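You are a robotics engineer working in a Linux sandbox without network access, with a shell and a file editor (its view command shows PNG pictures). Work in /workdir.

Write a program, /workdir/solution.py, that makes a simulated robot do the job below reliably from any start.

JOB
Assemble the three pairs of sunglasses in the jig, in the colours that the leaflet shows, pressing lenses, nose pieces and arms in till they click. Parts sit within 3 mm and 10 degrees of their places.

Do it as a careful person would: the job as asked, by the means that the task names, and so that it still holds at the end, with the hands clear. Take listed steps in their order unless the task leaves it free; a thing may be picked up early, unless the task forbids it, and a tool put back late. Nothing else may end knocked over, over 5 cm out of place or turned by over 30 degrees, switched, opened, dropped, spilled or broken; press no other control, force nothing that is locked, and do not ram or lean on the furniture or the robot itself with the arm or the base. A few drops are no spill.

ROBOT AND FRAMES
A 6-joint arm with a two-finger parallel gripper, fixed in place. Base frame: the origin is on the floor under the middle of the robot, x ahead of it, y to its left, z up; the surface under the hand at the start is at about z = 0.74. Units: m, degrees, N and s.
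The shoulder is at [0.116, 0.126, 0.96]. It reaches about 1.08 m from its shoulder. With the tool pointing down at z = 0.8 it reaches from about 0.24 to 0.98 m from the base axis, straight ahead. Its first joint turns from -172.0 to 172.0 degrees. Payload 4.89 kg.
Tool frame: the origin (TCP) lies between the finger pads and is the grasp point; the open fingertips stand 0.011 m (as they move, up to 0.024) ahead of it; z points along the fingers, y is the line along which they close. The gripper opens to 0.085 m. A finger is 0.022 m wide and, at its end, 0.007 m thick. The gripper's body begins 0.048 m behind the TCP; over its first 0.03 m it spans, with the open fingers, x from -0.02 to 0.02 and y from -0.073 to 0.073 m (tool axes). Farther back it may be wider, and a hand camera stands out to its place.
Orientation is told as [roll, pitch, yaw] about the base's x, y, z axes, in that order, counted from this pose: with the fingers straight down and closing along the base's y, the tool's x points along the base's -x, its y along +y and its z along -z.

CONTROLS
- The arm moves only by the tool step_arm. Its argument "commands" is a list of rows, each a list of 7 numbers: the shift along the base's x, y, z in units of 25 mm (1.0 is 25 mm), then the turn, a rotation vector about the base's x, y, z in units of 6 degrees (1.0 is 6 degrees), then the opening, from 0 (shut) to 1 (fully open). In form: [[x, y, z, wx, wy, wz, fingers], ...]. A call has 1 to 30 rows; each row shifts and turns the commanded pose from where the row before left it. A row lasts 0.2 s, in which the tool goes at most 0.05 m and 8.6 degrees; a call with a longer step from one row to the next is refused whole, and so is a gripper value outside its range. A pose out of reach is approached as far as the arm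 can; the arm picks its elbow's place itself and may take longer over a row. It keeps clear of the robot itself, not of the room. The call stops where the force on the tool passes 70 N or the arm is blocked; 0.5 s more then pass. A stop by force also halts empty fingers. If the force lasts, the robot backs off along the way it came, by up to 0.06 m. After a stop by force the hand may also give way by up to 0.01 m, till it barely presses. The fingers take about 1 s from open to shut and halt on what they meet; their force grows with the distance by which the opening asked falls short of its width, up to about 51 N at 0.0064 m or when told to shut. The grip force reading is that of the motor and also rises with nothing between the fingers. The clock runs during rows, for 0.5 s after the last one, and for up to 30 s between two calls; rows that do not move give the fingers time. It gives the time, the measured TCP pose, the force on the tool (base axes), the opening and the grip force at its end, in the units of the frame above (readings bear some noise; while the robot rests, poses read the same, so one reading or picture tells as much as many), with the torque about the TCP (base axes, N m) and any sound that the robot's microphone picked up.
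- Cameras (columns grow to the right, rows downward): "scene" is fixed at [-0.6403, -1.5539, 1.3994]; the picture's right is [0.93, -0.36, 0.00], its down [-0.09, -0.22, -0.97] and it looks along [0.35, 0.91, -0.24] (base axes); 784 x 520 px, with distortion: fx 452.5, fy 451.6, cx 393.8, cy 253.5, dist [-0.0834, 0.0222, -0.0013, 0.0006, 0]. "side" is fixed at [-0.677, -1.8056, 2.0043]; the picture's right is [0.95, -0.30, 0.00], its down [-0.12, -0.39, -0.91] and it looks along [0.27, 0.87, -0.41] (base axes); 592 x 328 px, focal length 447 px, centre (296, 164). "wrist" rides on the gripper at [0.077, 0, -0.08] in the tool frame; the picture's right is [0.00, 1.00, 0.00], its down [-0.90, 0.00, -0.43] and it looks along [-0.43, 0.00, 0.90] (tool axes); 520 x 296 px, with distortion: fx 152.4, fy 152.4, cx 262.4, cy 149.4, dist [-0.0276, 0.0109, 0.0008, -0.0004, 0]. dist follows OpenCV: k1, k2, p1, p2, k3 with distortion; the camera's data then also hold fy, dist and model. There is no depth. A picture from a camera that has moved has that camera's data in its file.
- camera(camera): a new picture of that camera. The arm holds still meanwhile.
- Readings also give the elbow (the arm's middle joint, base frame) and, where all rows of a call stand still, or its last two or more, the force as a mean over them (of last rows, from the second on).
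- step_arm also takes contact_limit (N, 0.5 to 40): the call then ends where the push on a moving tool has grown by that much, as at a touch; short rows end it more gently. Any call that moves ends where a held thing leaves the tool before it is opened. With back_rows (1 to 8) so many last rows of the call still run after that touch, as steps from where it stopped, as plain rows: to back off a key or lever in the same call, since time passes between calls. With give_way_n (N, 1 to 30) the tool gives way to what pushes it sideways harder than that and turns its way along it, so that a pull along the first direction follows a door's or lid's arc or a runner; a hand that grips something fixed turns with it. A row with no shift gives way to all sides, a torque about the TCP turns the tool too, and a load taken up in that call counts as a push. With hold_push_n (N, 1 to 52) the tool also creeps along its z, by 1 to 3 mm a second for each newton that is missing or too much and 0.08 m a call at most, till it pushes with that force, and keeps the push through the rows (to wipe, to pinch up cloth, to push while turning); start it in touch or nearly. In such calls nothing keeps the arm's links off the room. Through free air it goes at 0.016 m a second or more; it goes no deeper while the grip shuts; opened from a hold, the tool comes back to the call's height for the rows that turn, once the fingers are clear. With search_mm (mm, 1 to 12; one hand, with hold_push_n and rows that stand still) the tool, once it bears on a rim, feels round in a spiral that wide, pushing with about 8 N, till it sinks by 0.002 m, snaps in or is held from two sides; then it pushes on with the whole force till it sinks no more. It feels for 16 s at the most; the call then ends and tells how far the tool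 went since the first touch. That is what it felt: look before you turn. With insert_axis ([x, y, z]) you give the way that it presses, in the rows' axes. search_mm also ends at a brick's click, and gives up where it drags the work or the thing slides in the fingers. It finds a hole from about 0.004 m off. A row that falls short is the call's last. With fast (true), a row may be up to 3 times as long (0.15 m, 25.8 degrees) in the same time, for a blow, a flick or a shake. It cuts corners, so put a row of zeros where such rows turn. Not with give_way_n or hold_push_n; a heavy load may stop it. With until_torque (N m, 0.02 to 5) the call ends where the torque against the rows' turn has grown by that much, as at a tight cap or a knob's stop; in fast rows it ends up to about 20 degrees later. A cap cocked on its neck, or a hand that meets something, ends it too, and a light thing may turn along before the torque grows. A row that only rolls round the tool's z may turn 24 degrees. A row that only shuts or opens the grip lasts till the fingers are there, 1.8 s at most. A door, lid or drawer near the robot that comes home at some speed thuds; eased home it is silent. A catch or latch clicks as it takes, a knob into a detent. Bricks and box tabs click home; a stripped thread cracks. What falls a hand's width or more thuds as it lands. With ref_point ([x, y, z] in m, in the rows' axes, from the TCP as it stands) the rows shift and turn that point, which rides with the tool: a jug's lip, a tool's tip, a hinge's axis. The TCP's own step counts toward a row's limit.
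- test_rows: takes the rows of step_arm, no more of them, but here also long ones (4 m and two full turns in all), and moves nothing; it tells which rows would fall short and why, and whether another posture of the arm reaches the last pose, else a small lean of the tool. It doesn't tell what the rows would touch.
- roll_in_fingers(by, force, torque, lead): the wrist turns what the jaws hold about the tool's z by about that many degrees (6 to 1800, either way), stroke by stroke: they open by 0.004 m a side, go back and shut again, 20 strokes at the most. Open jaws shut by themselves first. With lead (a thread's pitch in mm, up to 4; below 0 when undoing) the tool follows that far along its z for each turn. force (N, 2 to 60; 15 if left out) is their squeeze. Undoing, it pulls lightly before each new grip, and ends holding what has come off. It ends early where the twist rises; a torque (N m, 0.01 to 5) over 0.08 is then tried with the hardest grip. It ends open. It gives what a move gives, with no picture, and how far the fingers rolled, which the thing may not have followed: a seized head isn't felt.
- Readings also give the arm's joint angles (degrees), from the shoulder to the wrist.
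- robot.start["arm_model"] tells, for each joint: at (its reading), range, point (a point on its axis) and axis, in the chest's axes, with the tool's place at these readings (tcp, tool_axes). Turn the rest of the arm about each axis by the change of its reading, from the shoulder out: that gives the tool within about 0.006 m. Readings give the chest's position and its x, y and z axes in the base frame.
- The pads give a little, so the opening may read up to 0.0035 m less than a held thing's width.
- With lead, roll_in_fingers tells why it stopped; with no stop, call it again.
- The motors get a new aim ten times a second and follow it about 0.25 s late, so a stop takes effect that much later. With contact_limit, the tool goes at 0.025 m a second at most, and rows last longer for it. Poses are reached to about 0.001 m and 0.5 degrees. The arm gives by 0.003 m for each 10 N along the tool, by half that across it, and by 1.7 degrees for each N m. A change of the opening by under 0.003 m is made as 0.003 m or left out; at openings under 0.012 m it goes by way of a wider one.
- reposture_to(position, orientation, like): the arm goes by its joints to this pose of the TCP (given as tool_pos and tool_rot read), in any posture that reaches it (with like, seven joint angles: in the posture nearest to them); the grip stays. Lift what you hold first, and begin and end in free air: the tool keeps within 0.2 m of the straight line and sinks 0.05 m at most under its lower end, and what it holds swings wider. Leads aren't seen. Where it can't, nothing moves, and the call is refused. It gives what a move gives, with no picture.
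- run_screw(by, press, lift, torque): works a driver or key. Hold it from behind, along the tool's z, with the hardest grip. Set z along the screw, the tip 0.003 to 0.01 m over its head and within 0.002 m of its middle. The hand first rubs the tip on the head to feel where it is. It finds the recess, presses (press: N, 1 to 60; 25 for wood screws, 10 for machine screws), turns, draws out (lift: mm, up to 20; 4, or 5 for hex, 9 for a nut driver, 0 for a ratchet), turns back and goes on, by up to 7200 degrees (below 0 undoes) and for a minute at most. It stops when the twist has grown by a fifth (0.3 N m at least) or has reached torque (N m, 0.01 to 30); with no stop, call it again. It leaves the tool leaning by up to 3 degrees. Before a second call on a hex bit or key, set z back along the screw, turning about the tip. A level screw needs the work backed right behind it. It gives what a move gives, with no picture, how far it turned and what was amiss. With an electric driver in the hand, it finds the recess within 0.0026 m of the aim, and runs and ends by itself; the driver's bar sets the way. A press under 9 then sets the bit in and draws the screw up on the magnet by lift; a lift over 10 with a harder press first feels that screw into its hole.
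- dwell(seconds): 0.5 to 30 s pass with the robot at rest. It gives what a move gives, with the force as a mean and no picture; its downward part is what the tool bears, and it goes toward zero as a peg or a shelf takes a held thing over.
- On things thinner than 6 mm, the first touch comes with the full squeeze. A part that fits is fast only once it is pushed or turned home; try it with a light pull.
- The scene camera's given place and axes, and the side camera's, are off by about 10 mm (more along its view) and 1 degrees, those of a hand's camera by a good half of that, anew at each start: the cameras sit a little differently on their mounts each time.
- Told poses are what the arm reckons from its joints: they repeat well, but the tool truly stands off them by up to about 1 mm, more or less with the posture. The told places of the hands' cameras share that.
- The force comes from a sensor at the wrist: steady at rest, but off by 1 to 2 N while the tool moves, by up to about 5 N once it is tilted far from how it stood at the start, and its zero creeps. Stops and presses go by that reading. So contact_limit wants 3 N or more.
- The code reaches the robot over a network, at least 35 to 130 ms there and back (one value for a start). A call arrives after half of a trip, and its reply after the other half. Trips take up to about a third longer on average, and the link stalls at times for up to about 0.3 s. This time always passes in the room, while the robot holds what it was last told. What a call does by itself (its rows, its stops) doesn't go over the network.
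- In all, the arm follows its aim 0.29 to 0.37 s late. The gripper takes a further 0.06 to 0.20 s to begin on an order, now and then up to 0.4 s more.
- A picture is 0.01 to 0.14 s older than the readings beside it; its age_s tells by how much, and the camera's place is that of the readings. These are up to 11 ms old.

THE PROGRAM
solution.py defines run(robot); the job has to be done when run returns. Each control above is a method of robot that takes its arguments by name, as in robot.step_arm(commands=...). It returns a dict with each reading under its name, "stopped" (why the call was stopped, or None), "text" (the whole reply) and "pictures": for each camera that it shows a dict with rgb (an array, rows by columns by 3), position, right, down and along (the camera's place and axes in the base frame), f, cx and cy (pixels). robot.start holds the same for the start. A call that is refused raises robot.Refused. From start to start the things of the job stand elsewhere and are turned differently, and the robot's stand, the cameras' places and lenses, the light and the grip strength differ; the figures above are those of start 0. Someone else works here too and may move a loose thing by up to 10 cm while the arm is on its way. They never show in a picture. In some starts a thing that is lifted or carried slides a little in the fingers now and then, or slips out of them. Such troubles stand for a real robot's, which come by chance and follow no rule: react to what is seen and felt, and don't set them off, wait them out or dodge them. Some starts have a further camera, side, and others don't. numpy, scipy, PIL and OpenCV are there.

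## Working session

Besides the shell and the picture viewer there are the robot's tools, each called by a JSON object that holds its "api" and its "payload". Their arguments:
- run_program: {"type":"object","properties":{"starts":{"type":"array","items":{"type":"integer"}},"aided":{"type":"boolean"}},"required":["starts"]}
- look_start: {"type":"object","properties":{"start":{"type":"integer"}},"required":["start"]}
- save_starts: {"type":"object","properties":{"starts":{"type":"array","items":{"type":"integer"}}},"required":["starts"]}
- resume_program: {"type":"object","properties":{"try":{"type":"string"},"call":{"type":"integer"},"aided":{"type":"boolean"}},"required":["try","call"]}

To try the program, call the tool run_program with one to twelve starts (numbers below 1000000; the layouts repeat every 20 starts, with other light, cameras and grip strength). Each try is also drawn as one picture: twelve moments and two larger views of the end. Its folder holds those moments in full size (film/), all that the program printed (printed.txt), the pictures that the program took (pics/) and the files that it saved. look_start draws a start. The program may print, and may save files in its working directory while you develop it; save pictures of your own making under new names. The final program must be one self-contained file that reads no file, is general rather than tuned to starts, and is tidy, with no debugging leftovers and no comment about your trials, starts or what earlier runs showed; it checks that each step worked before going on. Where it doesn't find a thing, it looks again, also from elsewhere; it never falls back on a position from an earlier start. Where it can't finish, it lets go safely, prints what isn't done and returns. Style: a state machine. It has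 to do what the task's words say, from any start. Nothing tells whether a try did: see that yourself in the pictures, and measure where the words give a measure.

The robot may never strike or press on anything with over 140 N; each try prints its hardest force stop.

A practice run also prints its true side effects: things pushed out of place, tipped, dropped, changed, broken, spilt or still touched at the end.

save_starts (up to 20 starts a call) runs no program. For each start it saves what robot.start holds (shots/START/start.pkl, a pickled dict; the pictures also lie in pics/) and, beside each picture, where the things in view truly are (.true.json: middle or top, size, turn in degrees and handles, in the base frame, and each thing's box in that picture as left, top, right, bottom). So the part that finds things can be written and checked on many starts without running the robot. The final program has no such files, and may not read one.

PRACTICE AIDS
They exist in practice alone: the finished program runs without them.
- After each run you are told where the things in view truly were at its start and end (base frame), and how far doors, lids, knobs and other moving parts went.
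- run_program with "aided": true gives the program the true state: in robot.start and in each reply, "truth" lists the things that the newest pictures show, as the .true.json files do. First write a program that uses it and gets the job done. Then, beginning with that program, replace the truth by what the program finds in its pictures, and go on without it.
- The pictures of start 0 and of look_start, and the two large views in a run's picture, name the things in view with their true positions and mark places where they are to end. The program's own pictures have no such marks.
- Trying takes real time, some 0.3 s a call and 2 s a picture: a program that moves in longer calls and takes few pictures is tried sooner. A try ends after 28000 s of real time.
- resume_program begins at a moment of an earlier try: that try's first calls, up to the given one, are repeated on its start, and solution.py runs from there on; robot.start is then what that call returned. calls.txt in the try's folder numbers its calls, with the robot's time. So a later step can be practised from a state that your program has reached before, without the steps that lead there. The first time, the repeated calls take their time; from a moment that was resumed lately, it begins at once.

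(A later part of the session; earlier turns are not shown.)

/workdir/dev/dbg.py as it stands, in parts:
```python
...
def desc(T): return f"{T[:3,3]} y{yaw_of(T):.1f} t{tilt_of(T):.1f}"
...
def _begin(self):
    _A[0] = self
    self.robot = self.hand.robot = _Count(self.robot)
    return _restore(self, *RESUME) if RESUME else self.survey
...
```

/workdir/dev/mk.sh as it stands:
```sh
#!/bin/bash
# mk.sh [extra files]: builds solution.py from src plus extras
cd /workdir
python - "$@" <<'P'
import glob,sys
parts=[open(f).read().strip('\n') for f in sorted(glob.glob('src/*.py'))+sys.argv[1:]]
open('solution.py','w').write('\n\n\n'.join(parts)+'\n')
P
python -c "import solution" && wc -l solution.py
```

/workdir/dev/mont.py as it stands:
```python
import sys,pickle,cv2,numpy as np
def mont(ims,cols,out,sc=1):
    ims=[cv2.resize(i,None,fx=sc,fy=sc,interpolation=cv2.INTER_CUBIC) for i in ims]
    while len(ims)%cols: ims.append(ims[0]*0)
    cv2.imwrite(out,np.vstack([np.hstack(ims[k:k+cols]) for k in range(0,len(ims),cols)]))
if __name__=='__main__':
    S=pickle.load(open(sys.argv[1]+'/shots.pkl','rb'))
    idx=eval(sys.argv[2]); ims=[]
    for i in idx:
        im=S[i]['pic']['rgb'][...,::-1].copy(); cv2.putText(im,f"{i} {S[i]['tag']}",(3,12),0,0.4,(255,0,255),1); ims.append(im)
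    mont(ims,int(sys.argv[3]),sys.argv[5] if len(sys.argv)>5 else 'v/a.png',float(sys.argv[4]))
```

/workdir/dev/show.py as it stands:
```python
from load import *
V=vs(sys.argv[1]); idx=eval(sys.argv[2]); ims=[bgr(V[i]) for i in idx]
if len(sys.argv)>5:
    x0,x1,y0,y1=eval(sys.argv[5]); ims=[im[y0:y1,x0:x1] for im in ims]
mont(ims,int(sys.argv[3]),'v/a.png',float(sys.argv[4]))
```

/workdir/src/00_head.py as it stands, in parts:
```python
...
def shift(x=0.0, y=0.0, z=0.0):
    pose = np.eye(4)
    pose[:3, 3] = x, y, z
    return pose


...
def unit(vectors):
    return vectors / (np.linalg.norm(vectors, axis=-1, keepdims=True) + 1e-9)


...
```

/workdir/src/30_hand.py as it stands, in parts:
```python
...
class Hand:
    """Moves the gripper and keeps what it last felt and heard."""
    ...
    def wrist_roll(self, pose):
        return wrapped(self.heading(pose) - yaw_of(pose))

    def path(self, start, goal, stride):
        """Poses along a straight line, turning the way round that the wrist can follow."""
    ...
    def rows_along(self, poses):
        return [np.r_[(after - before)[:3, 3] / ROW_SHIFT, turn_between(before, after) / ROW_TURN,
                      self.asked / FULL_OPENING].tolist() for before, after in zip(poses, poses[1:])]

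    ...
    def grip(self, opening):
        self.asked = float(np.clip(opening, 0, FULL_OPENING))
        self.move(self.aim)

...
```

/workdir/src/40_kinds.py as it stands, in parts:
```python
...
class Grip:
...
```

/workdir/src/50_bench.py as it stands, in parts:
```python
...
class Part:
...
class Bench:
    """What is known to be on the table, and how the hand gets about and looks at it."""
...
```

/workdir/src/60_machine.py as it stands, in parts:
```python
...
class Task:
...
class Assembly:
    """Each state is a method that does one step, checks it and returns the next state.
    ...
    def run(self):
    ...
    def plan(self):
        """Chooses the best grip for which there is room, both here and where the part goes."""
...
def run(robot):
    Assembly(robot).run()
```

{"api": "run_program", "payload": {"starts": [2,9,0,1], "aided": true}}

```text
start 2: the program ran to its end; ended at 1658 s after 1657 calls; force stops 0; side effects: none; picture: runs/021_start2/film.png
truly, at the start (base frame, m): black frame middle [0.628, 0.308, 0.747], turned 70.0 degrees; red frame middle [0.541, 0.155, 0.747], turned -34.0 degrees; white frame middle [0.984, 0.244, 0.747], turned -95.0 degrees; green lens middle [0.609, -0.26, 0.762], turned -94.0 degrees; green lens middle [0.7, -0.337, 0.763], turned -90.0 degrees; brown lens middle [0.615, -0.327, 0.763], turned -85.0 degrees; brown lens middle [0.783, -0.26, 0.763], turned -86.0 degrees; blue lens middle [0.691, -0.264, 0.763], turned -98.0 degrees; blue lens middle [0.781, -0.34, 0.763], turned -93.0 degrees; nose piece middle [0.549, 0.062, 0.745], turned 158.0 degrees; nose piece middle [0.644, 0.138, 0.745], turned -162.0 degrees; nose piece middle [0.829, 0.073, 0.745], turned 83.0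 degrees; black arm middle [0.76, -0.461, 0.814], turned 0.0 degrees; black arm middle [0.64, -0.461, 0.814], turned 0.0 degrees; red arm middle [0.6, -0.461, 0.814], turned 0.0 degrees; red arm middle [0.72, -0.461, 0.814], turned 0.0 degrees
truly, at the end (base frame, m): black frame middle [0.79, -0.07, 0.757], turned -91.0 degrees; red frame middle [0.704, -0.07, 0.757], turned -90.0 degrees; white frame middle [0.62, -0.071, 0.757], turned -90.0 degrees; green lens middle [0.789, -0.104, 0.754], turned -91.0 degrees; green lens middle [0.791, -0.036, 0.754], turned -90.0 degrees; brown lens middle [0.704, -0.036, 0.754], turned -89.0 degrees; brown lens middle [0.704, -0.104, 0.754], turned -89.0 degrees; blue lens middle [0.62, -0.105, 0.754], turned -90.0 degrees; blue lens middle [0.62, -0.037, 0.754], turned -88.0 degrees; nose piece middle [0.829, 0.073, 0.745], turned 83.0 degrees; black arm middle [0.789, -0.137, 0.823], turned -90.0 degrees; black arm middle [0.791, -0.003, 0.823], turned -91.0 degrees; red arm middle [0.704, -0.003, 0.823], turned -90.0 degrees; red arm middle [0.704, -0.137, 0.823], turned -90.0 degrees; white arm middle [0.55, -0.192, 0.745], turned -93.0 degrees; white arm middle [0.62, -0.004, 0.823], turned -90.0 degrees
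blue lens of pair 1: there is no room to grip it
blue lens of pair 1: there is no room to grip it
blue lens of pair 1: there is no room to grip it
nose piece of pair 2: there is no room to grip it
nose piece of pair 1: there is no room to grip it
nose piece of pair 2: there is no room to grip it
nose piece of pair 1: there is no room to grip it
nose piece of pair 2: there is no room to grip it
nose piece of pair 1: there is no room to grip it
nose piece of pair 2: there is no room to grip it
nose piece of pair 1: there is no room to grip it
nose piece of pair 2: there is no room to grip it
nose piece of pair 1: there is no room to grip it
nose piece of pair 2: there is no room to grip it
nose piece of pair 1: there is no room to grip it
nose piece of pair 2: there is no room to grip it
nose piece of pair 1: there is no room to grip it
nose piece of pair 2: there is no room to grip it
nose piece of pair 1: there is no room to grip it
1252s gauge white arm of pair 1: a move was stopped: stopped in row 12: the held thing left the tool; t
1478s find white arm of pair 1: it is not to be found
1654s find white arm of pair 1: it is not to be found
Not done: nose piece of pair 2, nose piece of pair 1, white arm of pair 1

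start 9: the program ran to its end; ended at 1685 s after 1473 calls; force stops 1, the hardest at 70 N; side effects: none; picture: runs/021_start9/film.png
truly, at the start (base frame, m): black frame middle [0.583, -0.102, 0.747], turned -106.0 degrees; red frame middle [0.757, 0.083, 0.747], turned -71.0 degrees; white frame middle [0.704, 0.304, 0.747], turned -169.0 degrees; green lens middle [0.666, -0.314, 0.763], turned -100.0 degrees; green lens middle [0.75, -0.388, 0.763], turned -90.0 degrees; brown lens middle [0.671, -0.392, 0.763], turned -84.0 degrees; brown lens middle [0.835, -0.323, 0.763], turned -90.0 degrees; blue lens middle [0.75, -0.323, 0.763], turned -90.0 degrees; blue lens middle [0.835, -0.388, 0.763], turned -90.0 degrees; black arm middle [0.81, -0.511, 0.814], turned 0.0 degrees; black arm middle [0.69, -0.511, 0.814], turned 0.0 degrees; red arm middle [0.65, -0.511, 0.814], turned 0.0 degrees; red arm middle [0.77, -0.511, 0.814], turned 0.0 degrees; white arm middle [0.73, -0.511, 0.814], turned 0.0 degrees; white arm middle [0.85, -0.511, 0.814], turned 0.0 degrees
truly, at the end (base frame, m): black frame middle [0.839, -0.12, 0.757], turned -90.0 degrees; red frame middle [0.755, -0.121, 0.757], turned -89.0 degrees; white frame middle [0.67, -0.12, 0.757], turned -91.0 degrees; green lens middle [0.84, -0.154, 0.754], turned -90.0 degrees; green lens middle [0.839, -0.086, 0.754], turned -92.0 degrees; brown lens middle [0.755, -0.087, 0.754], turned -89.0 degrees; brown lens middle [0.753, -0.157, 0.755], turned -111.0 degrees; blue lens middle [0.67, -0.086, 0.754], turned -91.0 degrees; blue lens middle [0.669, -0.154, 0.754], turned -91.0 degrees; nose piece middle [0.673, -0.12, 0.76], turned -92.0 degrees; nose piece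 middle [0.842, -0.12, 0.76], turned -91.0 degrees; nose piece middle [0.758, -0.121, 0.761], turned -84.0 degrees; black arm middle [0.839, -0.053, 0.823], turned -91.0 degrees; black arm middle [0.84, -0.187, 0.823], turned -90.0 degrees; red arm middle [0.754, -0.054, 0.823], turned -89.0 degrees; red arm middle [0.756, -0.187, 0.823], turned -90.0 degrees
610s review brown lens of pair 2: it doesn't lie in its seat
brown lens of pair 2: there is no room to grip it
brown lens of pair 2: there is no room to grip it
brown lens of pair 2: there is no room to grip it
brown lens of pair 2: there is no room to grip it
brown lens of pair 2: there is no room to grip it
brown lens of pair 2: there is no room to grip it
brown lens of pair 2: there is no room to grip it
nose piece of pair 3: there is no room to grip it
nose piece of pair 2: there is no room to grip it
nose piece of pair 3: there is no room to grip it
nose piece of pair 2: there is no room to grip it
nose piece of pair 2: there is no room to grip it
nose piece of pair 2: there is no room to grip it
1182s set_in nose piece of pair 2: it doesn't go into its seat
black arm of pair 3: there is no room to grip it
Not done: brown lens of pair 2

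start 0: the program ran to its end; ended at 1556 s after 1366 calls; force stops 1, the hardest at 70 N; side effects: none; picture: runs/021_start0/film.png
truly, at the start (base frame, m): black frame middle [0.517, 0.097, 0.747], turned -91.0 degrees; red frame middle [0.656, 0.114, 0.747], turned 25.0 degrees; white frame middle [0.851, 0.084, 0.747], turned 99.0 degrees; green lens middle [0.647, -0.308, 0.749], turned -90.0 degrees; green lens middle [0.702, -0.392, 0.763], turned -93.0 degrees; brown lens middle [0.616, -0.396, 0.763], turned -97.0 degrees; brown lens middle [0.785, -0.322, 0.763], turned -90.0 degrees; blue lens middle [0.708, -0.315, 0.763], turned -98.0 degrees; blue lens middle [0.789, -0.388, 0.763], turned -88.0 degrees; nose piece middle [0.629, 0.316, 0.745], turned 172.0 degrees; nose piece middle [0.61, 0.367, 0.745], turned -48.0 degrees; nose piece middle [0.862, -0.021, 0.745], turned 60.0 degrees; black arm middle [0.76, -0.511, 0.814], turned 0.0 degrees; black arm middle [0.64, -0.511, 0.814], turned 0.0 degrees; red arm middle [0.6, -0.511, 0.814], turned 0.0 degrees; red arm middle [0.72, -0.511, 0.814], turned 0.0 degrees
truly, at the end (base frame, m): black frame middle [0.79, -0.12, 0.757], turned -91.0 degrees; red frame middle [0.706, -0.12, 0.757], turned -90.0 degrees; white frame middle [0.62, -0.119, 0.757], turned -91.0 degrees; green lens middle [0.79, -0.154, 0.754], turned -89.0 degrees; green lens middle [0.791, -0.086, 0.754], turned -91.0 degrees; brown lens middle [0.706, -0.086, 0.754], turned -88.0 degrees; brown lens middle [0.705, -0.154, 0.754], turned -89.0 degrees; blue lens middle [0.62, -0.085, 0.754], turned -90.0 degrees; blue lens middle [0.619, -0.153, 0.754], turned -90.0 degrees; nose piece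 middle [0.629, 0.316, 0.745], turned 172.0 degrees; nose piece middle [0.61, 0.367, 0.745], turned -48.0 degrees; nose piece middle [0.708, -0.119, 0.76], turned -91.0 degrees; black arm middle [0.79, -0.186, 0.823], turned -91.0 degrees; black arm middle [0.791, -0.053, 0.823], turned -90.0 degrees; red arm middle [0.706, -0.053, 0.823], turned -90.0 degrees; red arm middle [0.705, -0.186, 0.823], turned -90.0 degrees
nose piece of pair 3: there is no room to grip it
nose piece of pair 2: there is no room to grip it
nose piece of pair 1: there is no room to grip it
nose piece of pair 3: there is no room to grip it
nose piece of pair 1: there is no room to grip it
nose piece of pair 3: there is no room to grip it
nose piece of pair 1: there is no room to grip it
nose piece of pair 3: there is no room to grip it
nose piece of pair 1: there is no room to grip it
nose piece of pair 3: there is no room to grip it
nose piece of pair 1: there is no room to grip it
nose piece of pair 3: there is no room to grip it
nose piece of pair 1: there is no room to grip it
nose piece of pair 3: there is no room to grip it
nose piece of pair 1: there is no room to grip it
nose piece of pair 3: there is no room to grip it
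nose piece of pair 1: there is no room to grip it
Not done: nose piece of pair 3, nose piece of pair 1

start 1: the program ran to its end; ended at 1880 s after 2317 calls; force stops 1, the hardest at 90 N; side effects: none; picture: runs/021_start1/film.png
truly, at the start (base frame, m): black frame middle [0.696, 0.134, 0.747], turned -93.0 degrees; red frame middle [0.588, 0.257, 0.747], turned 52.0 degrees; white frame middle [0.924, 0.1, 0.747], turned 21.0 degrees; green lens middle [0.665, -0.273, 0.763], turned -90.0 degrees; green lens middle [0.75, -0.338, 0.763], turned -90.0 degrees; brown lens middle [0.658, -0.349, 0.763], turned -89.0 degrees; brown lens middle [0.83, -0.26, 0.762], turned -91.0 degrees; blue lens middle [0.75, -0.273, 0.763], turned -90.0 degrees; blue lens middle [0.835, -0.344, 0.763], turned -96.0 degrees; nose piece middle [0.78, 0.107, 0.745], turned -4.0 degrees; nose piece middle [0.577, 0.113, 0.745], turned 56.0 degrees; nose piece middle [0.794, 0.272, 0.745], turned 122.0 degrees; black arm middle [0.81, -0.461, 0.814], turned 0.0 degrees; black arm middle [0.69, -0.461, 0.814], turned 0.0 degrees; red arm middle [0.65, -0.461, 0.814], turned 0.0 degrees; red arm middle [0.77, -0.461, 0.814], turned 0.0 degrees
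truly, at the end (base frame, m): black frame middle [0.696, 0.134, 0.747], turned -93.0 degrees; red frame middle [0.692, 0.033, 0.755], turned -39.0 degrees; white frame middle [0.67, -0.07, 0.757], turned -90.0 degrees; green lens middle [0.665, -0.273, 0.763], turned -90.0 degrees; green lens middle [0.75, -0.338, 0.763], turned -90.0 degrees; brown lens middle [0.658, -0.349, 0.763], turned -89.0 degrees; brown lens middle [0.83, -0.26, 0.762], turned -91.0 degrees; blue lens middle [0.67, -0.104, 0.754], turned -89.0 degrees; blue lens middle [0.671, -0.034, 0.755], turned -87.0 degrees; nose piece middle [0.673, -0.07, 0.76], turned -91.0 degrees; nose piece middle [0.577, 0.113, 0.745], turned 56.0 degrees; nose piece middle [0.794, 0.272, 0.745], turned 122.0 degrees; black arm middle [0.81, -0.461, 0.814], turned 0.0 degrees; black arm middle [0.69, -0.461, 0.814], turned 0.0 degrees; red arm middle [0.65, -0.461, 0.814], turned 0.0 degrees; red arm middle [0.77, -0.461, 0.814], turned 0.0 degrees
301s find black frame of pair 3: it is not to be found
538s find black frame of pair 3: it is not to be found
564s align red frame of pair 2: a move was stopped: stopped in row 15: the held thing left the tool; t
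836s find red frame of pair 2: it is not to be found
1100s find red frame of pair 2: it is not to be found
1408s review blue lens of pair 1: it doesn't lie in its seat
blue lens of pair 1: there is no room to grip it
blue lens of pair 1: there is no room to grip it
blue lens of pair 1: there is no room to grip it
blue lens of pair 1: there is no room to grip it
blue lens of pair 1: there is no room to grip it
blue lens of pair 1: there is no room to grip it
blue lens of pair 1: there is no room to grip it
white arm of pair 1: there is no room to grip it
white arm of pair 1: there is no room to grip it
white arm of pair 1: there is no room to grip it
white arm of pair 1: there is no room to grip it
white arm of pair 1: there is no room to grip it
white arm of pair 1: there is no room to grip it
white arm of pair 1: there is no room to grip it
Not done: black frame of pair 3, red frame of pair 2, green lens of pair 3, green lens of pair 3, brown lens of pair 2, brown lens of pair 2, blue lens of pair 1, nose piece of pair 3, nose piece of pair 2, black arm of pair 3, black arm of pair 3, red arm of pair 2, red arm of pair 2
```

```bash
cd /workdir && cat >> dev/load.py <<'EOF'
def states(run):
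    out=[]
    with open(glob.glob(f'/workdir/runs/{run}')[0]+'/states.pk','rb') as f:
        while True:
            try: out.append(pickle.load(f))
            except EOFError: return out
class FakeRobot:
    class Refused(Exception): pass
    def __init__(s,n): s.start=pickle.load(open(f'/workdir/shots/{n%20}/start.pkl','rb'))
    def test_rows(s,**k): return dict(text='')
def machine(run,call):
    d=[d for d in states(run) if d['call']==call][-1]
    A=Assembly(FakeRobot(int(run.split('start')[1])))
    vars(A).update(d['own']); vars(A.bench).update(d['bench']); vars(A.hand).update(d['hand'])
    P = A.bench.parts = [Part(**dict(p, kind=KINDS[p['kind']])) for p in d['parts']]
    A.tasks = [Task(**dict(t, kind=KINDS[t['kind']])) for t in d['tasks']]
    A.frames = {k: P[i] for k, i in d['frames'].items()}
    A.part = None if d['part'] is None else P[d['part']]; A.task = None if d['task'] is None else A.tasks[d['task']]
    A.grip = d['grip'] and Grip(**d['grip']); return A
EOF
for s in 0 2; do grep -m2 -B9 -A12 "put_off nose" runs/021_start$s/log.txt | cut -c1-170; echo; done; grep -m1 -B9 -A12 "put_off white arm" runs/021_start1/log.txt | cut -c1-170
```

```text
   look #105 nose piece [ 679.  -136.7  754.3] 24
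   look #107 nose piece [ 630.4 -117.9  754.3] 24
   look #108 nose piece [725.6  29.9 739.8] 130 
       q0.86 [855.2 -17.9 739.8] y60.5 t0.1 | true-est [0.7 0.3 0.7] y60.0 t0 
       q0.63 [628.6 -53.9 749.8] y-91.4 t0.0 | true-est [240.4  32.8  -9.3] y60.0 t0 
       q0.55 [646.4 -77.4 749.8] y-162.1 t0.0 | true-est [217.7  49.7  -9.3] y60.0 t0
   look #110 nose piece [855.2 -17.6 744.3] 24 
       q0.89 [855.6 -17.5 739.5] y59.5 t0.1 | true-est [0.4 0.1 0.9] y60.0 t0
[838s c668] plan nose piece of pair 3
[838s c686] put_off nose piece of pair 3
[838s c686] choose nose piece of pair 3
[838s c686] find nose piece of pair 2
   look #112 nose piece [628.8 -54.1 754.3] 24
   look #114 nose piece [646.3 -77.6 754.3] 24
   look #116 nose piece [855.5 -17.2 744. ] 24 
       q0.91 [855.6 -17.2 739.7] y59.3 t0.1 | true-est [ 0.4 -0.2  0.8] y60.0 t0 
       q0.64 [874.9 -28.8 739.9] y-121.1 t0.1 | true-est [-6.9  4.2  0.6] y60.0 t0
[861s c710] plan nose piece of pair 2
[861s c710] put_off nose piece of pair 2
   look #118 nose piece [875.  -29.  744.4] 24
[870s c718] choose nose piece of pair 2
[870s c718] find nose piece of pair 1
   look #120 nose piece [855.5 -17.  744.2] 24 
       q0.90 [855.4 -17.5 739.6] y59.7 t0.1 | true-est [0.5 0.1 0.9] y60.0 t0 
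       q0.65 [875.  -29.1 739.7] y-120.9 t0.1 | true-est [-7.   4.5  0.8] y60.0 t0
[877s c726] plan nose piece of pair 1
[877s c726] put_off nose piece of pair 1
   look #122 nose piece [875.1 -29.4 744.2] 24
[884s c734] choose nose piece of pair 1
[884s c734] find nose piece of pair 3
   look #124 nose piece [855.4 -17.3 744.1] 24 

   !! heard: snap [795.9 -70.6 782. ] y0.6 t0.4 [-1.3  0.7 14.8] 12.4
   push (54.0, 6) True [795.9 -70.6 782. ] y0.6 t0.4 peak [-1.3  0.7 14.8] miss [ 0.4  0.6 -0.4] 
[737s c617] check nose piece of pair 3
   fit check nose #108 q0.85 [800.5 -70.3 755.4] y-89.6 t0.0 d[-0.3  0.1  0. ] r[0.  0.  0.5] | true-est [-0.5  0.3  0.1] y-89.0 t0
[739s c619] choose nose piece of pair 3
[739s c619] find nose piece of pair 2
   look #110 nose piece [821.6  73.5 744.7] 24 
       q0.86 [821.8  73.5 740.2] y83.0 t0.1 | true-est [0.3 0.3 0.3] y83.0 t0
[745s c627] plan nose piece of pair 2
[745s c645] put_off nose piece of pair 2
[745s c645] choose nose piece of pair 2
[745s c645] find nose piece of pair 1
   look #112 nose piece [821.6  73.8 744.7] 24 
       q0.90 [821.9  73.6 740.1] y83.0 t0.1 | true-est [0.1 0.3 0.4] y83.0 t0 
       q0.57 [844.6  70.8 740.2] y-96.7 t0.0 | true-est [-8.6  1.3  0.3] y83.0 t0
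[753s c653] plan nose piece of pair 1
[753s c653] put_off nose piece of pair 1
   look #114 nose piece [844.7  70.6 744.7] 24 
       q0.59 [844.6  70.7 740.2] y-97.5 t0.1 | true-est [-8.6  1.4  0.3] y83.0 t0
[762s c661] choose nose piece of pair 1
[762s c661] find nose piece of pair 2
   look #116 nose piece [844.8  70.4 744.7] 24 
       q0.57 [844.7  70.8 740.3] y-97.1 t0.1 | true-est [-8.8  1.3  0.2] y83.0 t0
[770s c669] plan nose piece of pair 2
[770s c669] put_off nose piece of pair 2
   look #118 nose piece [821.7  73.8 744.6] 24 
       q0.88 [822.1  73.6 740.1] y82.4 t0.1 | true-est [-0.   0.3  0.4] y83.0 t0
[781s c677] choose nose piece of pair 2
[781s c677] find nose piece of pair 1

   !! heard: snap [676.3 -69.2 783. ] y-0.6 t0.9 [ 1.8  1.1 16.1] 12.5
   push (54.0, 6) True [676.4 -69.3 783.1] y-1.1 t0.4 peak [ 1.8  1.1 16.1] miss [-0.5 -0.  -0.2] 
[1559s c1935] check nose piece of pair 1
   fit check nose #260 q0.74 [680.5 -69.5 755.4] y-90.8 t0.0 d[-0.2 -0.2  0. ] r[ 0.   0.  -0.6] | true-est [-0.5  0.4  0.1] y-91.0 t0
[1560s c1937] choose nose piece of pair 1
[1560s c1937] find white arm of pair 1
   look #262 arm [ 850.5 -454.4  807.5] 24 
      white q0.66 [ 849.9 -450.9  745.2] y-174.1 t89.9 | true-est [-0.1 -0.   0.7] y0.0 t2
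[1569s c1949] plan white arm of pair 1
[1569s c1955] put_off white arm of pair 1
   look #264 arm [ 769.8 -454.   807.6] 24 
      red q0.74 [ 769.7 -449.7  745.2] y-178.5 t90.0 | true-est [-0.  -0.3  0.9] y0.0 t2
   look #266 arm [ 810.4 -454.5  807.6] 24 
      black q0.77 [ 810.3 -450.4  745.2] y174.6 t89.8 | true-est [-0.2  0.1  0.8] y0.0 t2
   look #268 lens [671.2 -32.9 754.9] 24 
      blue q0.70 [671.4 -33.  755.3] y94.7 t1.6 | true-est [-0.4  0.   0.7] y-87.0 t2
[1590s c1977] choose white arm of pair 1
[1590s c1977] find white arm of pair 1
   look #270 arm [ 729.6 -454.3  807.6] 24 
      white q0.61 [ 728.9 -450.   745.2] y-153.8 t89.2 | true-est [ 0.3 -0.7  0.8] y0.0 t2
[1599s c1984] plan white arm of pair 1
   grip [  2. 119.   0.] y116.6 t90.0 4.0 17 0.0 True False take [ 730.5 -455.3  864.1] y88.7 t1.8
```

```bash
cd /workdir && cat > dev/x4.py <<'EOF'
RESUME = ('021_start2', 627)
def run(robot):
    A = Assembly(robot); st = _begin(A); h, b = A.hand, A.bench
    print(robot.start['text'][:700])
    R = Hand.reaches; n = [0]
    def reaches(self, goal):
        further = shift(*6 * unit(goal[:2, 3])) @ goal
        rows = self.rows_along(self.path(self.aim, further, 40.0)[:-1:4] + [further])
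        r = R(self, goal); n[0] += 1
        if n[0] < 7: print(desc(goal), round(self.wrist_roll(goal)), r, len(rows), self.robot.test_rows(commands=rows)["text"][:500])
        return r
    Hand.reaches = reaches
    print(st().__name__)
EOF
dev/mk.sh dev/dbg.py dev/x4.py
```

```text
1543 solution.py
```

{"api": "resume_program", "payload": {"try": "021_start2", "call": 627}}

```text
start 2: the program ran to its end; ended at 748 s after 24 calls; force stops 0; side effects: none; picture: runs/022_start2/film.png
truly, at the start (base frame, m): black frame middle [0.628, 0.308, 0.747], turned 70.0 degrees; red frame middle [0.541, 0.155, 0.747], turned -34.0 degrees; white frame middle [0.984, 0.244, 0.747], turned -95.0 degrees; green lens middle [0.609, -0.26, 0.762], turned -94.0 degrees; green lens middle [0.7, -0.337, 0.763], turned -90.0 degrees; brown lens middle [0.615, -0.327, 0.763], turned -85.0 degrees; brown lens middle [0.783, -0.26, 0.763], turned -86.0 degrees; blue lens middle [0.691, -0.264, 0.763], turned -98.0 degrees; blue lens middle [0.781, -0.34, 0.763], turned -93.0 degrees; nose piece middle [0.549, 0.062, 0.745], turned 158.0 degrees; nose piece middle [0.644, 0.138, 0.745], turned -162.0 degrees; nose piece middle [0.829, 0.073, 0.745], turned 83.0 degrees; black arm middle [0.76, -0.461, 0.814], turned 0.0 degrees; black arm middle [0.64, -0.461, 0.814], turned 0.0 degrees; red arm middle [0.6, -0.461, 0.814], turned 0.0 degrees; red arm middle [0.72, -0.461, 0.814], turned 0.0 degrees
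truly, at the end (base frame, m): black frame middle [0.791, -0.07, 0.757], turned -90.0 degrees; red frame middle [0.705, -0.07, 0.757], turned -90.0 degrees; white frame middle [0.621, -0.071, 0.757], turned -90.0 degrees; green lens middle [0.791, -0.104, 0.754], turned -90.0 degrees; green lens middle [0.79, -0.036, 0.754], turned -89.0 degrees; brown lens middle [0.705, -0.036, 0.754], turned -88.0 degrees; brown lens middle [0.705, -0.104, 0.754], turned -89.0 degrees; blue lens middle [0.621, -0.105, 0.754], turned -90.0 degrees; blue lens middle [0.621, -0.037, 0.754], turned -88.0 degrees; nose piece middle [0.793, -0.07, 0.76], turned -89.0 degrees; nose piece middle [0.829, 0.073, 0.745], turned 83.0 degrees; black arm middle [0.76, -0.461, 0.814], turned 0.0 degrees; black arm middle [0.64, -0.461, 0.814], turned 0.0 degrees; red arm middle [0.6, -0.461, 0.814], turned 0.0 degrees; red arm middle [0.72, -0.461, 0.814], turned 0.0 degrees; white arm middle [0.68, -0.461, 0.814], turned 0.0 degrees
taken
[825.7  73.  767.2] y-7.0 t0.1 2 True 1 every row is in reach
[711.6 -70.3 782.3] y-179.8 t0.0 162 False 7 every row is in reach
[825.7  73.  767.2] y-7.0 t0.1 2 True 1 every row is in reach
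[711.6 -70.3 782.3] y-179.8 t0.0 162 False 7 every row is in reach
[831.7  72.3 767.2] y-7.0 t0.1 2 True 1 every row is in reach
[705.6 -70.3 782.3] y-179.8 t0.0 162 False 7 every row is in reach
put_off
```

```bash
cd /workdir && cat > dev/why.py <<'EOF'
from load import *
A=machine(sys.argv[1],int(sys.argv[2])); b,h=A.bench,A.hand
print(A.task,desc(A.part.pose))
C=Bench.clear; import collections; why=collections.Counter(); n=[0]
names={id(v):k for k,v in globals().items() if isinstance(v,Solid)}
def clear(self,tool,opening,margin,but=None,load=()):
    r=C(self,tool,opening,margin,but,load)
    if not r:
        O=self.obstacles; obs=O(but); bad=[]
        self.obstacles=lambda but:[]
        if not C(self,tool,opening,margin,but,load): bad=['table']
        else:
          for o in obs:
            self.obstacles=lambda but:[o]
            if not C(self,tool,opening,margin,but,load): bad.append(names[id(o[0])]+str(o[1][:2,3].round()))
        del self.obstacles
        why[(margin,*bad)]+=1
    return r
Bench.clear=clear
R_=Hand.reaches
def reaches(s,g):
    r=R_(s,g)
    if not r: why['roll',round(s.wrist_roll(g))]+=1
    return r
Hand.reaches=reaches
t=time.time(); print(A.plan().__name__, time.time()-t, A.grip and (desc(A.part.pose@A.grip.tool),A.grip.cost)); print(*why.most_common(12),sep='\n')
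EOF
python dev/why.py 021_start1 1949; grep -n -B1 "put_off" runs/021_start2/log.txt | head -3;  grep -n -B1 "put_off black" runs/021_start9/log.txt | head -3
```

```text
white arm of pair 1 [ 849.92 -450.89  745.2 ] yaw -174.1 tilt 89.9
pick 0.011522531509399414 ('[ 850.21 -455.8   864.12] yaw 89.8 tilt 1.4', 0.0)

274-[581s c492] plan blue lens of pair 1
275:[581s c492] put_off blue lens of pair 1
--
596-[1316s c1161] plan black arm of pair 3
597:[1316s c1166] put_off black arm of pair 3
```

```bash
cd /workdir && sed -i "s/RESUME = .*/RESUME = ('021_start9', 1161)/" dev/x4.py && dev/mk.sh dev/dbg.py dev/x4.py; python - <<'EOF'
import pickle,numpy as np
s=pickle.load(open('/workdir/shots/9/start.pkl','rb'))
for k,v in s['arm_model'].items(): print(k,np.round(v,3).tolist() if not isinstance(v,str) else v)
print(s['text'][:600])
EOF
grep -B3 -A30 "c1161\] plan" runs/021_start9/log.txt | cut -c1-150
```

```text
1543 solution.py
at [-91.38, -2.53, 0.0, 111.63, 109.07, 90.12, -91.37]
range [[-170.0, 170.0], [-95.0, 112.0], [0.0, 0.0], [2.0, 164.0], [-66.0, 273.0], [-170.0, 170.0], [-175.0, 175.0]]
point [[0.06, 0.0, 0.0], [0.198, -0.003, 0.0], [0.198, -0.003, 0.0], [0.067, 0.019, 0.425], [0.058, -0.352, 0.296], [0.186, -0.355, 0.296], [0.183, -0.455, 0.196]]
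axis [[0.0, 0.0, 1.0], [1.0, -0.024, 0.0], [0.0, 0.0, 0.0], [1.0, -0.024, 0.0], [-1.0, 0.024, 0.0], [0.024, 1.0, 0.001], [-0.002, 0.001, -1.0]]
[1309s c1154] find black arm of pair 3
   look #177 arm [ 809.2 -505.3  807.1] 24 
      black q0.75 [ 808.2 -500.7  744.7] y-168.6 t89.5 | true-est [1.4 0.8 1.4] y0.0 t2
[1316s c1161] plan black arm of pair 3
[1316s c1166] put_off black arm of pair 3
   look #179 arm [ 768.2 -504.3  807.1] 24 
      red q0.72 [ 768.4 -500.7  744.7] y-175.0 t89.9 | true-est [1.1 0.6 1.4] y0.0 t2
   look #181 arm [ 849.5 -505.2  807. ] 24 
      white q0.61 [ 849.8 -501.9  744.7] y161.6 t89.5 | true-est [0.6 1.  1.2] y0.0 t2
   look #183 arm [ 728.3 -504.5  807.1] 24 
      white q0.73 [ 728.6 -501.   744.7] y-167.2 t89.6 | true-est [0.9 0.7 1.3] y0.0 t2
   look #185 lens [ 761.6 -156.   754.9] 24 
      brown q0.64 [ 752.7 -158.7  755.4] y67.6 t5.2 | true-est [ 0.3  1.7 -0.4] y-112.0 t5
[1343s c1203] choose black arm of pair 3
[1343s c1203] find black arm of pair 3
   look #187 arm [ 688.4 -504.2  807.1] 24 
      black q0.76 [ 688.7 -501.4  744.7] y-172.9 t89.8 | true-est [1.1 0.6 1.2] y0.0 t2
[1349s c1210] plan black arm of pair 3
   grip [  2. 119.   0.] y116.6 t90.0 4.0 17 0.0 True False take [ 689.  -506.6  863.6] y89.9 t1.5
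[1349s c1212] pick black arm of pair 3
   fit pick arm #188 q0.64 [ 688.5 -502.5  744.7] y-0.3 t1.5 d[-0.2 -1.1  0. ] r[-0.   0.  -0.2] | true-est [1.4 1.7 1.2] y0.0 t2
   feel False [ 689.  -509.3  863.7] y89.8 t1.5 [-0.4 -1.2  0.8] miss [-157.8 -320.9   85.2]
   grip 0.0 -> 4.0 44.9N [ 689.1 -509.3  863.8] y89.8 t1.5 [-0.3 -1.1  1. ]
[1367s c1219] gauge black arm of pair 3
   feel True [ 681.6 -248.6  858.1] y0.2 t0.6 [-0.7 -1.3  0.9] miss [-161.5  -59.9  -15.7]
   fit sight_held arm #189 q0.89 [ 685.  -246.7  759.4] y-89.9 t0.8 d[-0.   0.8  0. ] r[ 0.4  0.  -0. ] | true-est [1.3 0.6 0.3] y-90.0 t1
   fit sight_held arm #189 q0.99 [ 686.5 -246.7  759.5] y-89.9 t1.1 d[1.6 0.  0.1] r[ 0.  -0.9 -0. ] | true-est [0.9 0.6 0.4] y-90.0 t1
[1377s c1224] align black arm of pair 3
   fit align frame #190 q0.56 [ 837.7 -121.9  750.3] y-89.9 t0.0 d[-0.7 -1.1  0. ] r[0. 0. 0.] | true-est [1.3 1.9 0.2] y-90.0 t0
[1379s c1227] set_in black arm of pair 3
   feel True [ 843.  -189.4  880.5] y0.1 t1.1 [-0.4 -0.9  0.8] miss [ 0.3 -0.1  7.5]
   push (5, 12) False [ 842.8 -189.5  874.3] y0.1 t1.0 peak [-0.4 -0.7  6.6] miss [ 0.3 -0.   1.3] 
   !! heard: snap [ 843.1 -189.7  872.8] y0.2 t1.0 [-0.9  0.6  8.6] 4.0
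   push (54.0, 6) True [ 843.1 -189.4  872.9] y0.2 t1.0 peak [-0.9  0.6  8.6] miss [ 0.6  0.1 -0.1] Traceback (most recent call last):
  File "<stdin>", line 3, in <module>
    return _wrapfunc(a, 'round', decimals=decimals, out=out)
    return _wrapit(obj, method, *args, **kwds)
    result = getattr(arr, method)(*args, **kwds)
numpy._core._exceptions._UFuncOutputCastingError: Cannot cast ufunc 'multiply' output from dtype('float64') to dtype('bool') with casting rule 'same_kind'
```

{"api": "resume_program", "payload": {"try": "021_start9", "call": 1161}}

```text
start 9: the program ran to its end; ended at 1317 s after 11 calls; force stops 1, the hardest at 70 N; side effects: none; picture: runs/023_start9/film.png
truly, at the start (base frame, m): black frame middle [0.583, -0.102, 0.747], turned -106.0 degrees; red frame middle [0.757, 0.083, 0.747], turned -71.0 degrees; white frame middle [0.704, 0.304, 0.747], turned -169.0 degrees; green lens middle [0.666, -0.314, 0.763], turned -100.0 degrees; green lens middle [0.75, -0.388, 0.763], turned -90.0 degrees; brown lens middle [0.671, -0.392, 0.763], turned -84.0 degrees; brown lens middle [0.835, -0.323, 0.763], turned -90.0 degrees; blue lens middle [0.75, -0.323, 0.763], turned -90.0 degrees; blue lens middle [0.835, -0.388, 0.763], turned -90.0 degrees; black arm middle [0.81, -0.511, 0.814], turned 0.0 degrees; black arm middle [0.69, -0.511, 0.814], turned 0.0 degrees; red arm middle [0.65, -0.511, 0.814], turned 0.0 degrees; red arm middle [0.77, -0.511, 0.814], turned 0.0 degrees; white arm middle [0.73, -0.511, 0.814], turned 0.0 degrees; white arm middle [0.85, -0.511, 0.814], turned 0.0 degrees
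truly, at the end (base frame, m): black frame middle [0.839, -0.12, 0.757], turned -90.0 degrees; red frame middle [0.756, -0.121, 0.757], turned -90.0 degrees; white frame middle [0.669, -0.12, 0.757], turned -90.0 degrees; green lens middle [0.839, -0.154, 0.754], turned -90.0 degrees; green lens middle [0.839, -0.086, 0.754], turned -92.0 degrees; brown lens middle [0.756, -0.087, 0.754], turned -90.0 degrees; brown lens middle [0.753, -0.157, 0.755], turned -112.0 degrees; blue lens middle [0.67, -0.086, 0.754], turned -90.0 degrees; blue lens middle [0.669, -0.154, 0.754], turned -91.0 degrees; black arm middle [0.81, -0.511, 0.814], turned 0.0 degrees; black arm middle [0.69, -0.511, 0.814], turned 0.0 degrees; red arm middle [0.65, -0.511, 0.814], turned 0.0 degrees; red arm middle [0.77, -0.511, 0.814], turned 0.0 degrees; white arm middle [0.73, -0.511, 0.814], turned 0.0 degrees; white arm middle [0.85, -0.511, 0.814], turned 0.0 degrees; sunglasses leaflet middle [0.992, -0.19, 0.873], turned -87.0 degrees
taken
[ 809.1 -507.4  863.5] y89.6 t2.3 -132 False 7 would fall short: row 7 (row 7: joint 3 at its end (1 is at the shoulder); short by 0.004 m and 12.0 degrees; no clear posture reaches the last pose from here; it does with the tool turned by [-11.0, -11.0, 0.0] degrees about the base axes)
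[ 809.1 -507.4  863.5] y-90.4 t2.3 48 False 1 would fall short: row 1 (row 1: joint 3 at its end (1 is at the shoulder); short by 0.01 m and 3.0 degrees; no clear posture reaches the last pose from here; it does with the tool turned by [-11.0, -11.0, 0.0] degrees about the base axes)
[ 809.1 -504.5  863.3] y89.6 t9.7 -132 False 7 would fall short: row 2, 3, 4, 5, 6 (row 2: joint 3 at its end (1 is at the shoulder); short by 0.006 m and 19.0 degrees; another posture of the arm reaches the last pose)
[ 809.1 -504.5  863.3] y-90.4 t9.7 48 True 1 every row is in reach
[847.2 -53.9 873.3] y-179.9 t12.0 166 False 3 every row is in reach
[ 809.1 -501.6  862.5] y89.6 t21.7 -132 False 7 would fall short: row 1, 2, 3, 4, 5, 6 (row 1: joint 3 at its end (1 is at the shoulder); short by 0.003 m and 4.0 degrees; another posture of the arm reaches the last pose)
put_off
```

```bash
cd /workdir && python - <<'EOF'
import pickle,numpy as np
for i in range(0,20,3):
    s=pickle.load(open(f'/workdir/shots/{i}/start.pkl','rb'))
    print({k:v for k,v in s.items() if k not in('pictures','text','arm_model','force','moment','t','opening','finger_force','stopped')})
print(s['arm_model'].keys()); print(s['text'][:700])
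EOF
sed -n '/\] find black frame/,+45p' runs/021_start1/log.txt | head -40 | cut -c1-150
```

```text
{'tool_pos': [0.4892, -0.0427, 0.9965], 'tool_rot': [0.0, 0.0, 0.0], 'joint angles': [-23.8, -7.5, 0.0, 118.8, 111.4, 90.0, -23.8], 'elbow': [0.012, 0.0289, 1.3811], 'chest position': [-0.0001, 0.0, 0.9599], 'chest axes': [[1.0, 0.0, 0.0], [0.0, 1.0, 0.0], [0.0, 0.0, 1.0]]}
{'tool_pos': [0.2354, -0.5562, 1.0359], 'tool_rot': [0.0, 0.0, 0.0], 'joint angles': [-85.8, 11.9, 0.0, 92.6, 104.5, 90.0, -85.8], 'elbow': [0.073, -0.087, 1.3759], 'chest position': [0.0002, 0.0, 0.9601], 'chest axes': [[1.0, 0.0, 0.0], [0.0, 1.0, 0.0], [0.0, 0.0, 1.0]]}
{'tool_pos': [0.5443, 0.1336, 1.0195], 'tool_rot': [0.0, 0.0, 0.0], 'joint angles': [-0.1, 1.6, 0.0, 106.7, 108.3, 90.0, -0.1], 'elbow': [0.072, 0.0069, 1.385], 'chest position': [-0.0001, 0.0, 0.96], 'chest axes': [[1.0, 0.0, 0.0], [0.0, 1.0, 0.0], [0.0, 0.0, 1.0]]}
{'tool_pos': [0.1827, -0.4547, 1.0143], 'tool_rot': [0.0, 0.1, 0.0], 'joint angles': [-91.4, -2.5, 0.0, 111.6, 109.1, 90.1, -91.4], 'elbow': [0.0671, 0.0191, 1.385], 'chest position': [0.0001, -0.0002, 0.9601], 'chest axes': [[1.0, 0.0, 0.0], [0.0, 1.0, 0.0], [0.0, 0.0, 1.0]]}
{'tool_pos': [0.3103, -0.3412, 1.0027], 'tool_rot': [0.0, 0.0, 0.0], 'joint angles': [-72.2, -9.0, 0.0, 119.1, 110.1, 90.0, -72.2], 'elbow': [0.0461, 0.0651, 1.3801], 'chest position': [0.0, 0.0, 0.9598], 'chest axes': [[1.0, 0.0, 0.0], [0.0, 1.0, 0.0], [0.0, 0.0, 1.0]]}
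{'tool_pos': [0.5404, 0.1472, 1.0253], 'tool_rot': [0.1, 0.1, 0.0], 'joint angles': [1.5, 1.4, 0.0, 106.0, 107.3, 89.9, 1.5], 'elbow': [0.07, 0.007, 1.3848], 'chest position': [-0.0001, -0.0001, 0.9601], 'chest axes': [[1.0, -0.0004, 0.0], [0.0004, 1.0, 0.0], [0.0, 0.0, 1.0]]}
{'tool_pos': [0.4926, -0.1578, 1.0045], 'tool_rot': [0.0, 0.0, 0.0], 'joint angles': [-37.0, -3.6, 0.0, 114.1, 110.6, 90.0, -37.0], 'elbow': [0.0431, 0.022, 1.3838], 'chest position': [-0.0001, 0.0, 0.96], 'chest axes': [[1.0, 0.0, 0.0], [0.0, 1.0, 0.0], [0.0, 0.0, 1.0]]}
dict_keys(['at', 'range', 'point', 'axis', 'slides', 'tcp', 'tool_axes'])
t: 0.0
tool_pos: [0.4926, -0.1578, 1.0045]
tool_rot: [0.0, 0.0, 0.0]
force: [0.0, 0.0, 0.0]
moment: [0.0, 0.0, 0.0]
opening: 0.0851
finger_force: 0.1
joint angles: [-37.0, -3.6, 0.0, 114.1, 110.6, 90.0, -37.0]
elbow: [0.0431, 0.022, 1.3838]
chest position: [-0.0001, 0.0, 0.96]
chest axes: [[1.0, 0.0, 0.0], [0.0, 1.0, 0.0], [0.0, 0.0, 1.0]]
[74s c55] find black frame of pair 3
   look #19 frame [755.1 129.8 740.2] 130 
      white q0.80 [695.2 133.4 740.2] y-93.1 t0.0 | true-est [0.8 0.6 0.3] y-93.0 t0
   look #20 frame [775.1  79.8 740.2] 130
   look #21 frame [775.  269.8 740.2] 130
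   look #22 frame [605.1  79.8 740.2] 130
   look #23 frame [945.1  79.9 740.2] 130 
      white q0.96 [923.8  99.6 740.2] y20.6 t0.0 | true-est [0.2 0.4 0.3] y21.0 t0
   look #24 frame [605.  269.8 740.2] 130 
      red q0.87 [588.  256.8 740.2] y52.6 t0.0 | true-est [0.  0.2 0.3] y52.0 t0
   look #25 frame [945.  269.9 740.2] 130
   look #26 frame [ 775.2 -110.2  740.2] 130
   look #27 frame [ 605.2 -110.2  740.2] 130
   look #28 frame [ 945.2 -110.1  740.2] 130
   look #29 frame [1065.1   79.9  740.2] 130
   look #30 frame [775.  459.8 740.2] 130
   look #31 frame [1065.   269.9  740.2] 130
   look #32 frame [605.  459.8 740.2] 130
   look #33 frame [945.  459.9 740.2] 130
   look #34 frame [ 775.2 -300.2  740.2] 130
   look #35 frame [1065.   459.9  740.2] 130
   look #36 frame [ 605.2 -300.2  740.2] 130
   look #37 frame [ 945.2 -300.1  740.2] 130
   look #38 frame [ 775.3 -490.2  740.2] 130
   look #39 frame [ 605.3 -490.2  740.2] 130
   look #40 frame [ 945.3 -490.1  740.2] 130
   look #41 frame [755.1 129.8 740.2] 130
   look #42 frame [775.1  79.8 740.2] 130
   look #43 frame [775.  269.8 740.2] 130
   look #44 frame [605.1  79.8 740.2] 130
   look #45 frame [945.1  79.9 740.2] 130
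   look #46 frame [605.  269.8 740.2] 130
   look #47 frame [945.  269.9 740.2] 130
   look #48 frame [ 775.2 -110.2  740.2] 130
   look #49 frame [ 605.2 -110.2  740.2] 130
   look #50 frame [ 945.2 -110.1  740.2] 130
   look #51 frame [1065.1   79.9  740.2] 130
   look #52 frame [775.  459.8 740.2] 130
   look #53 frame [1065.   269.9  740.2] 130
   look #54 frame [605.  459.8 740.2] 130
```

```bash
cd /workdir && python dev/show.py 021_start1 "[19,20,22,23,41,42]" 2 1.5
```

```text
(no output)
```

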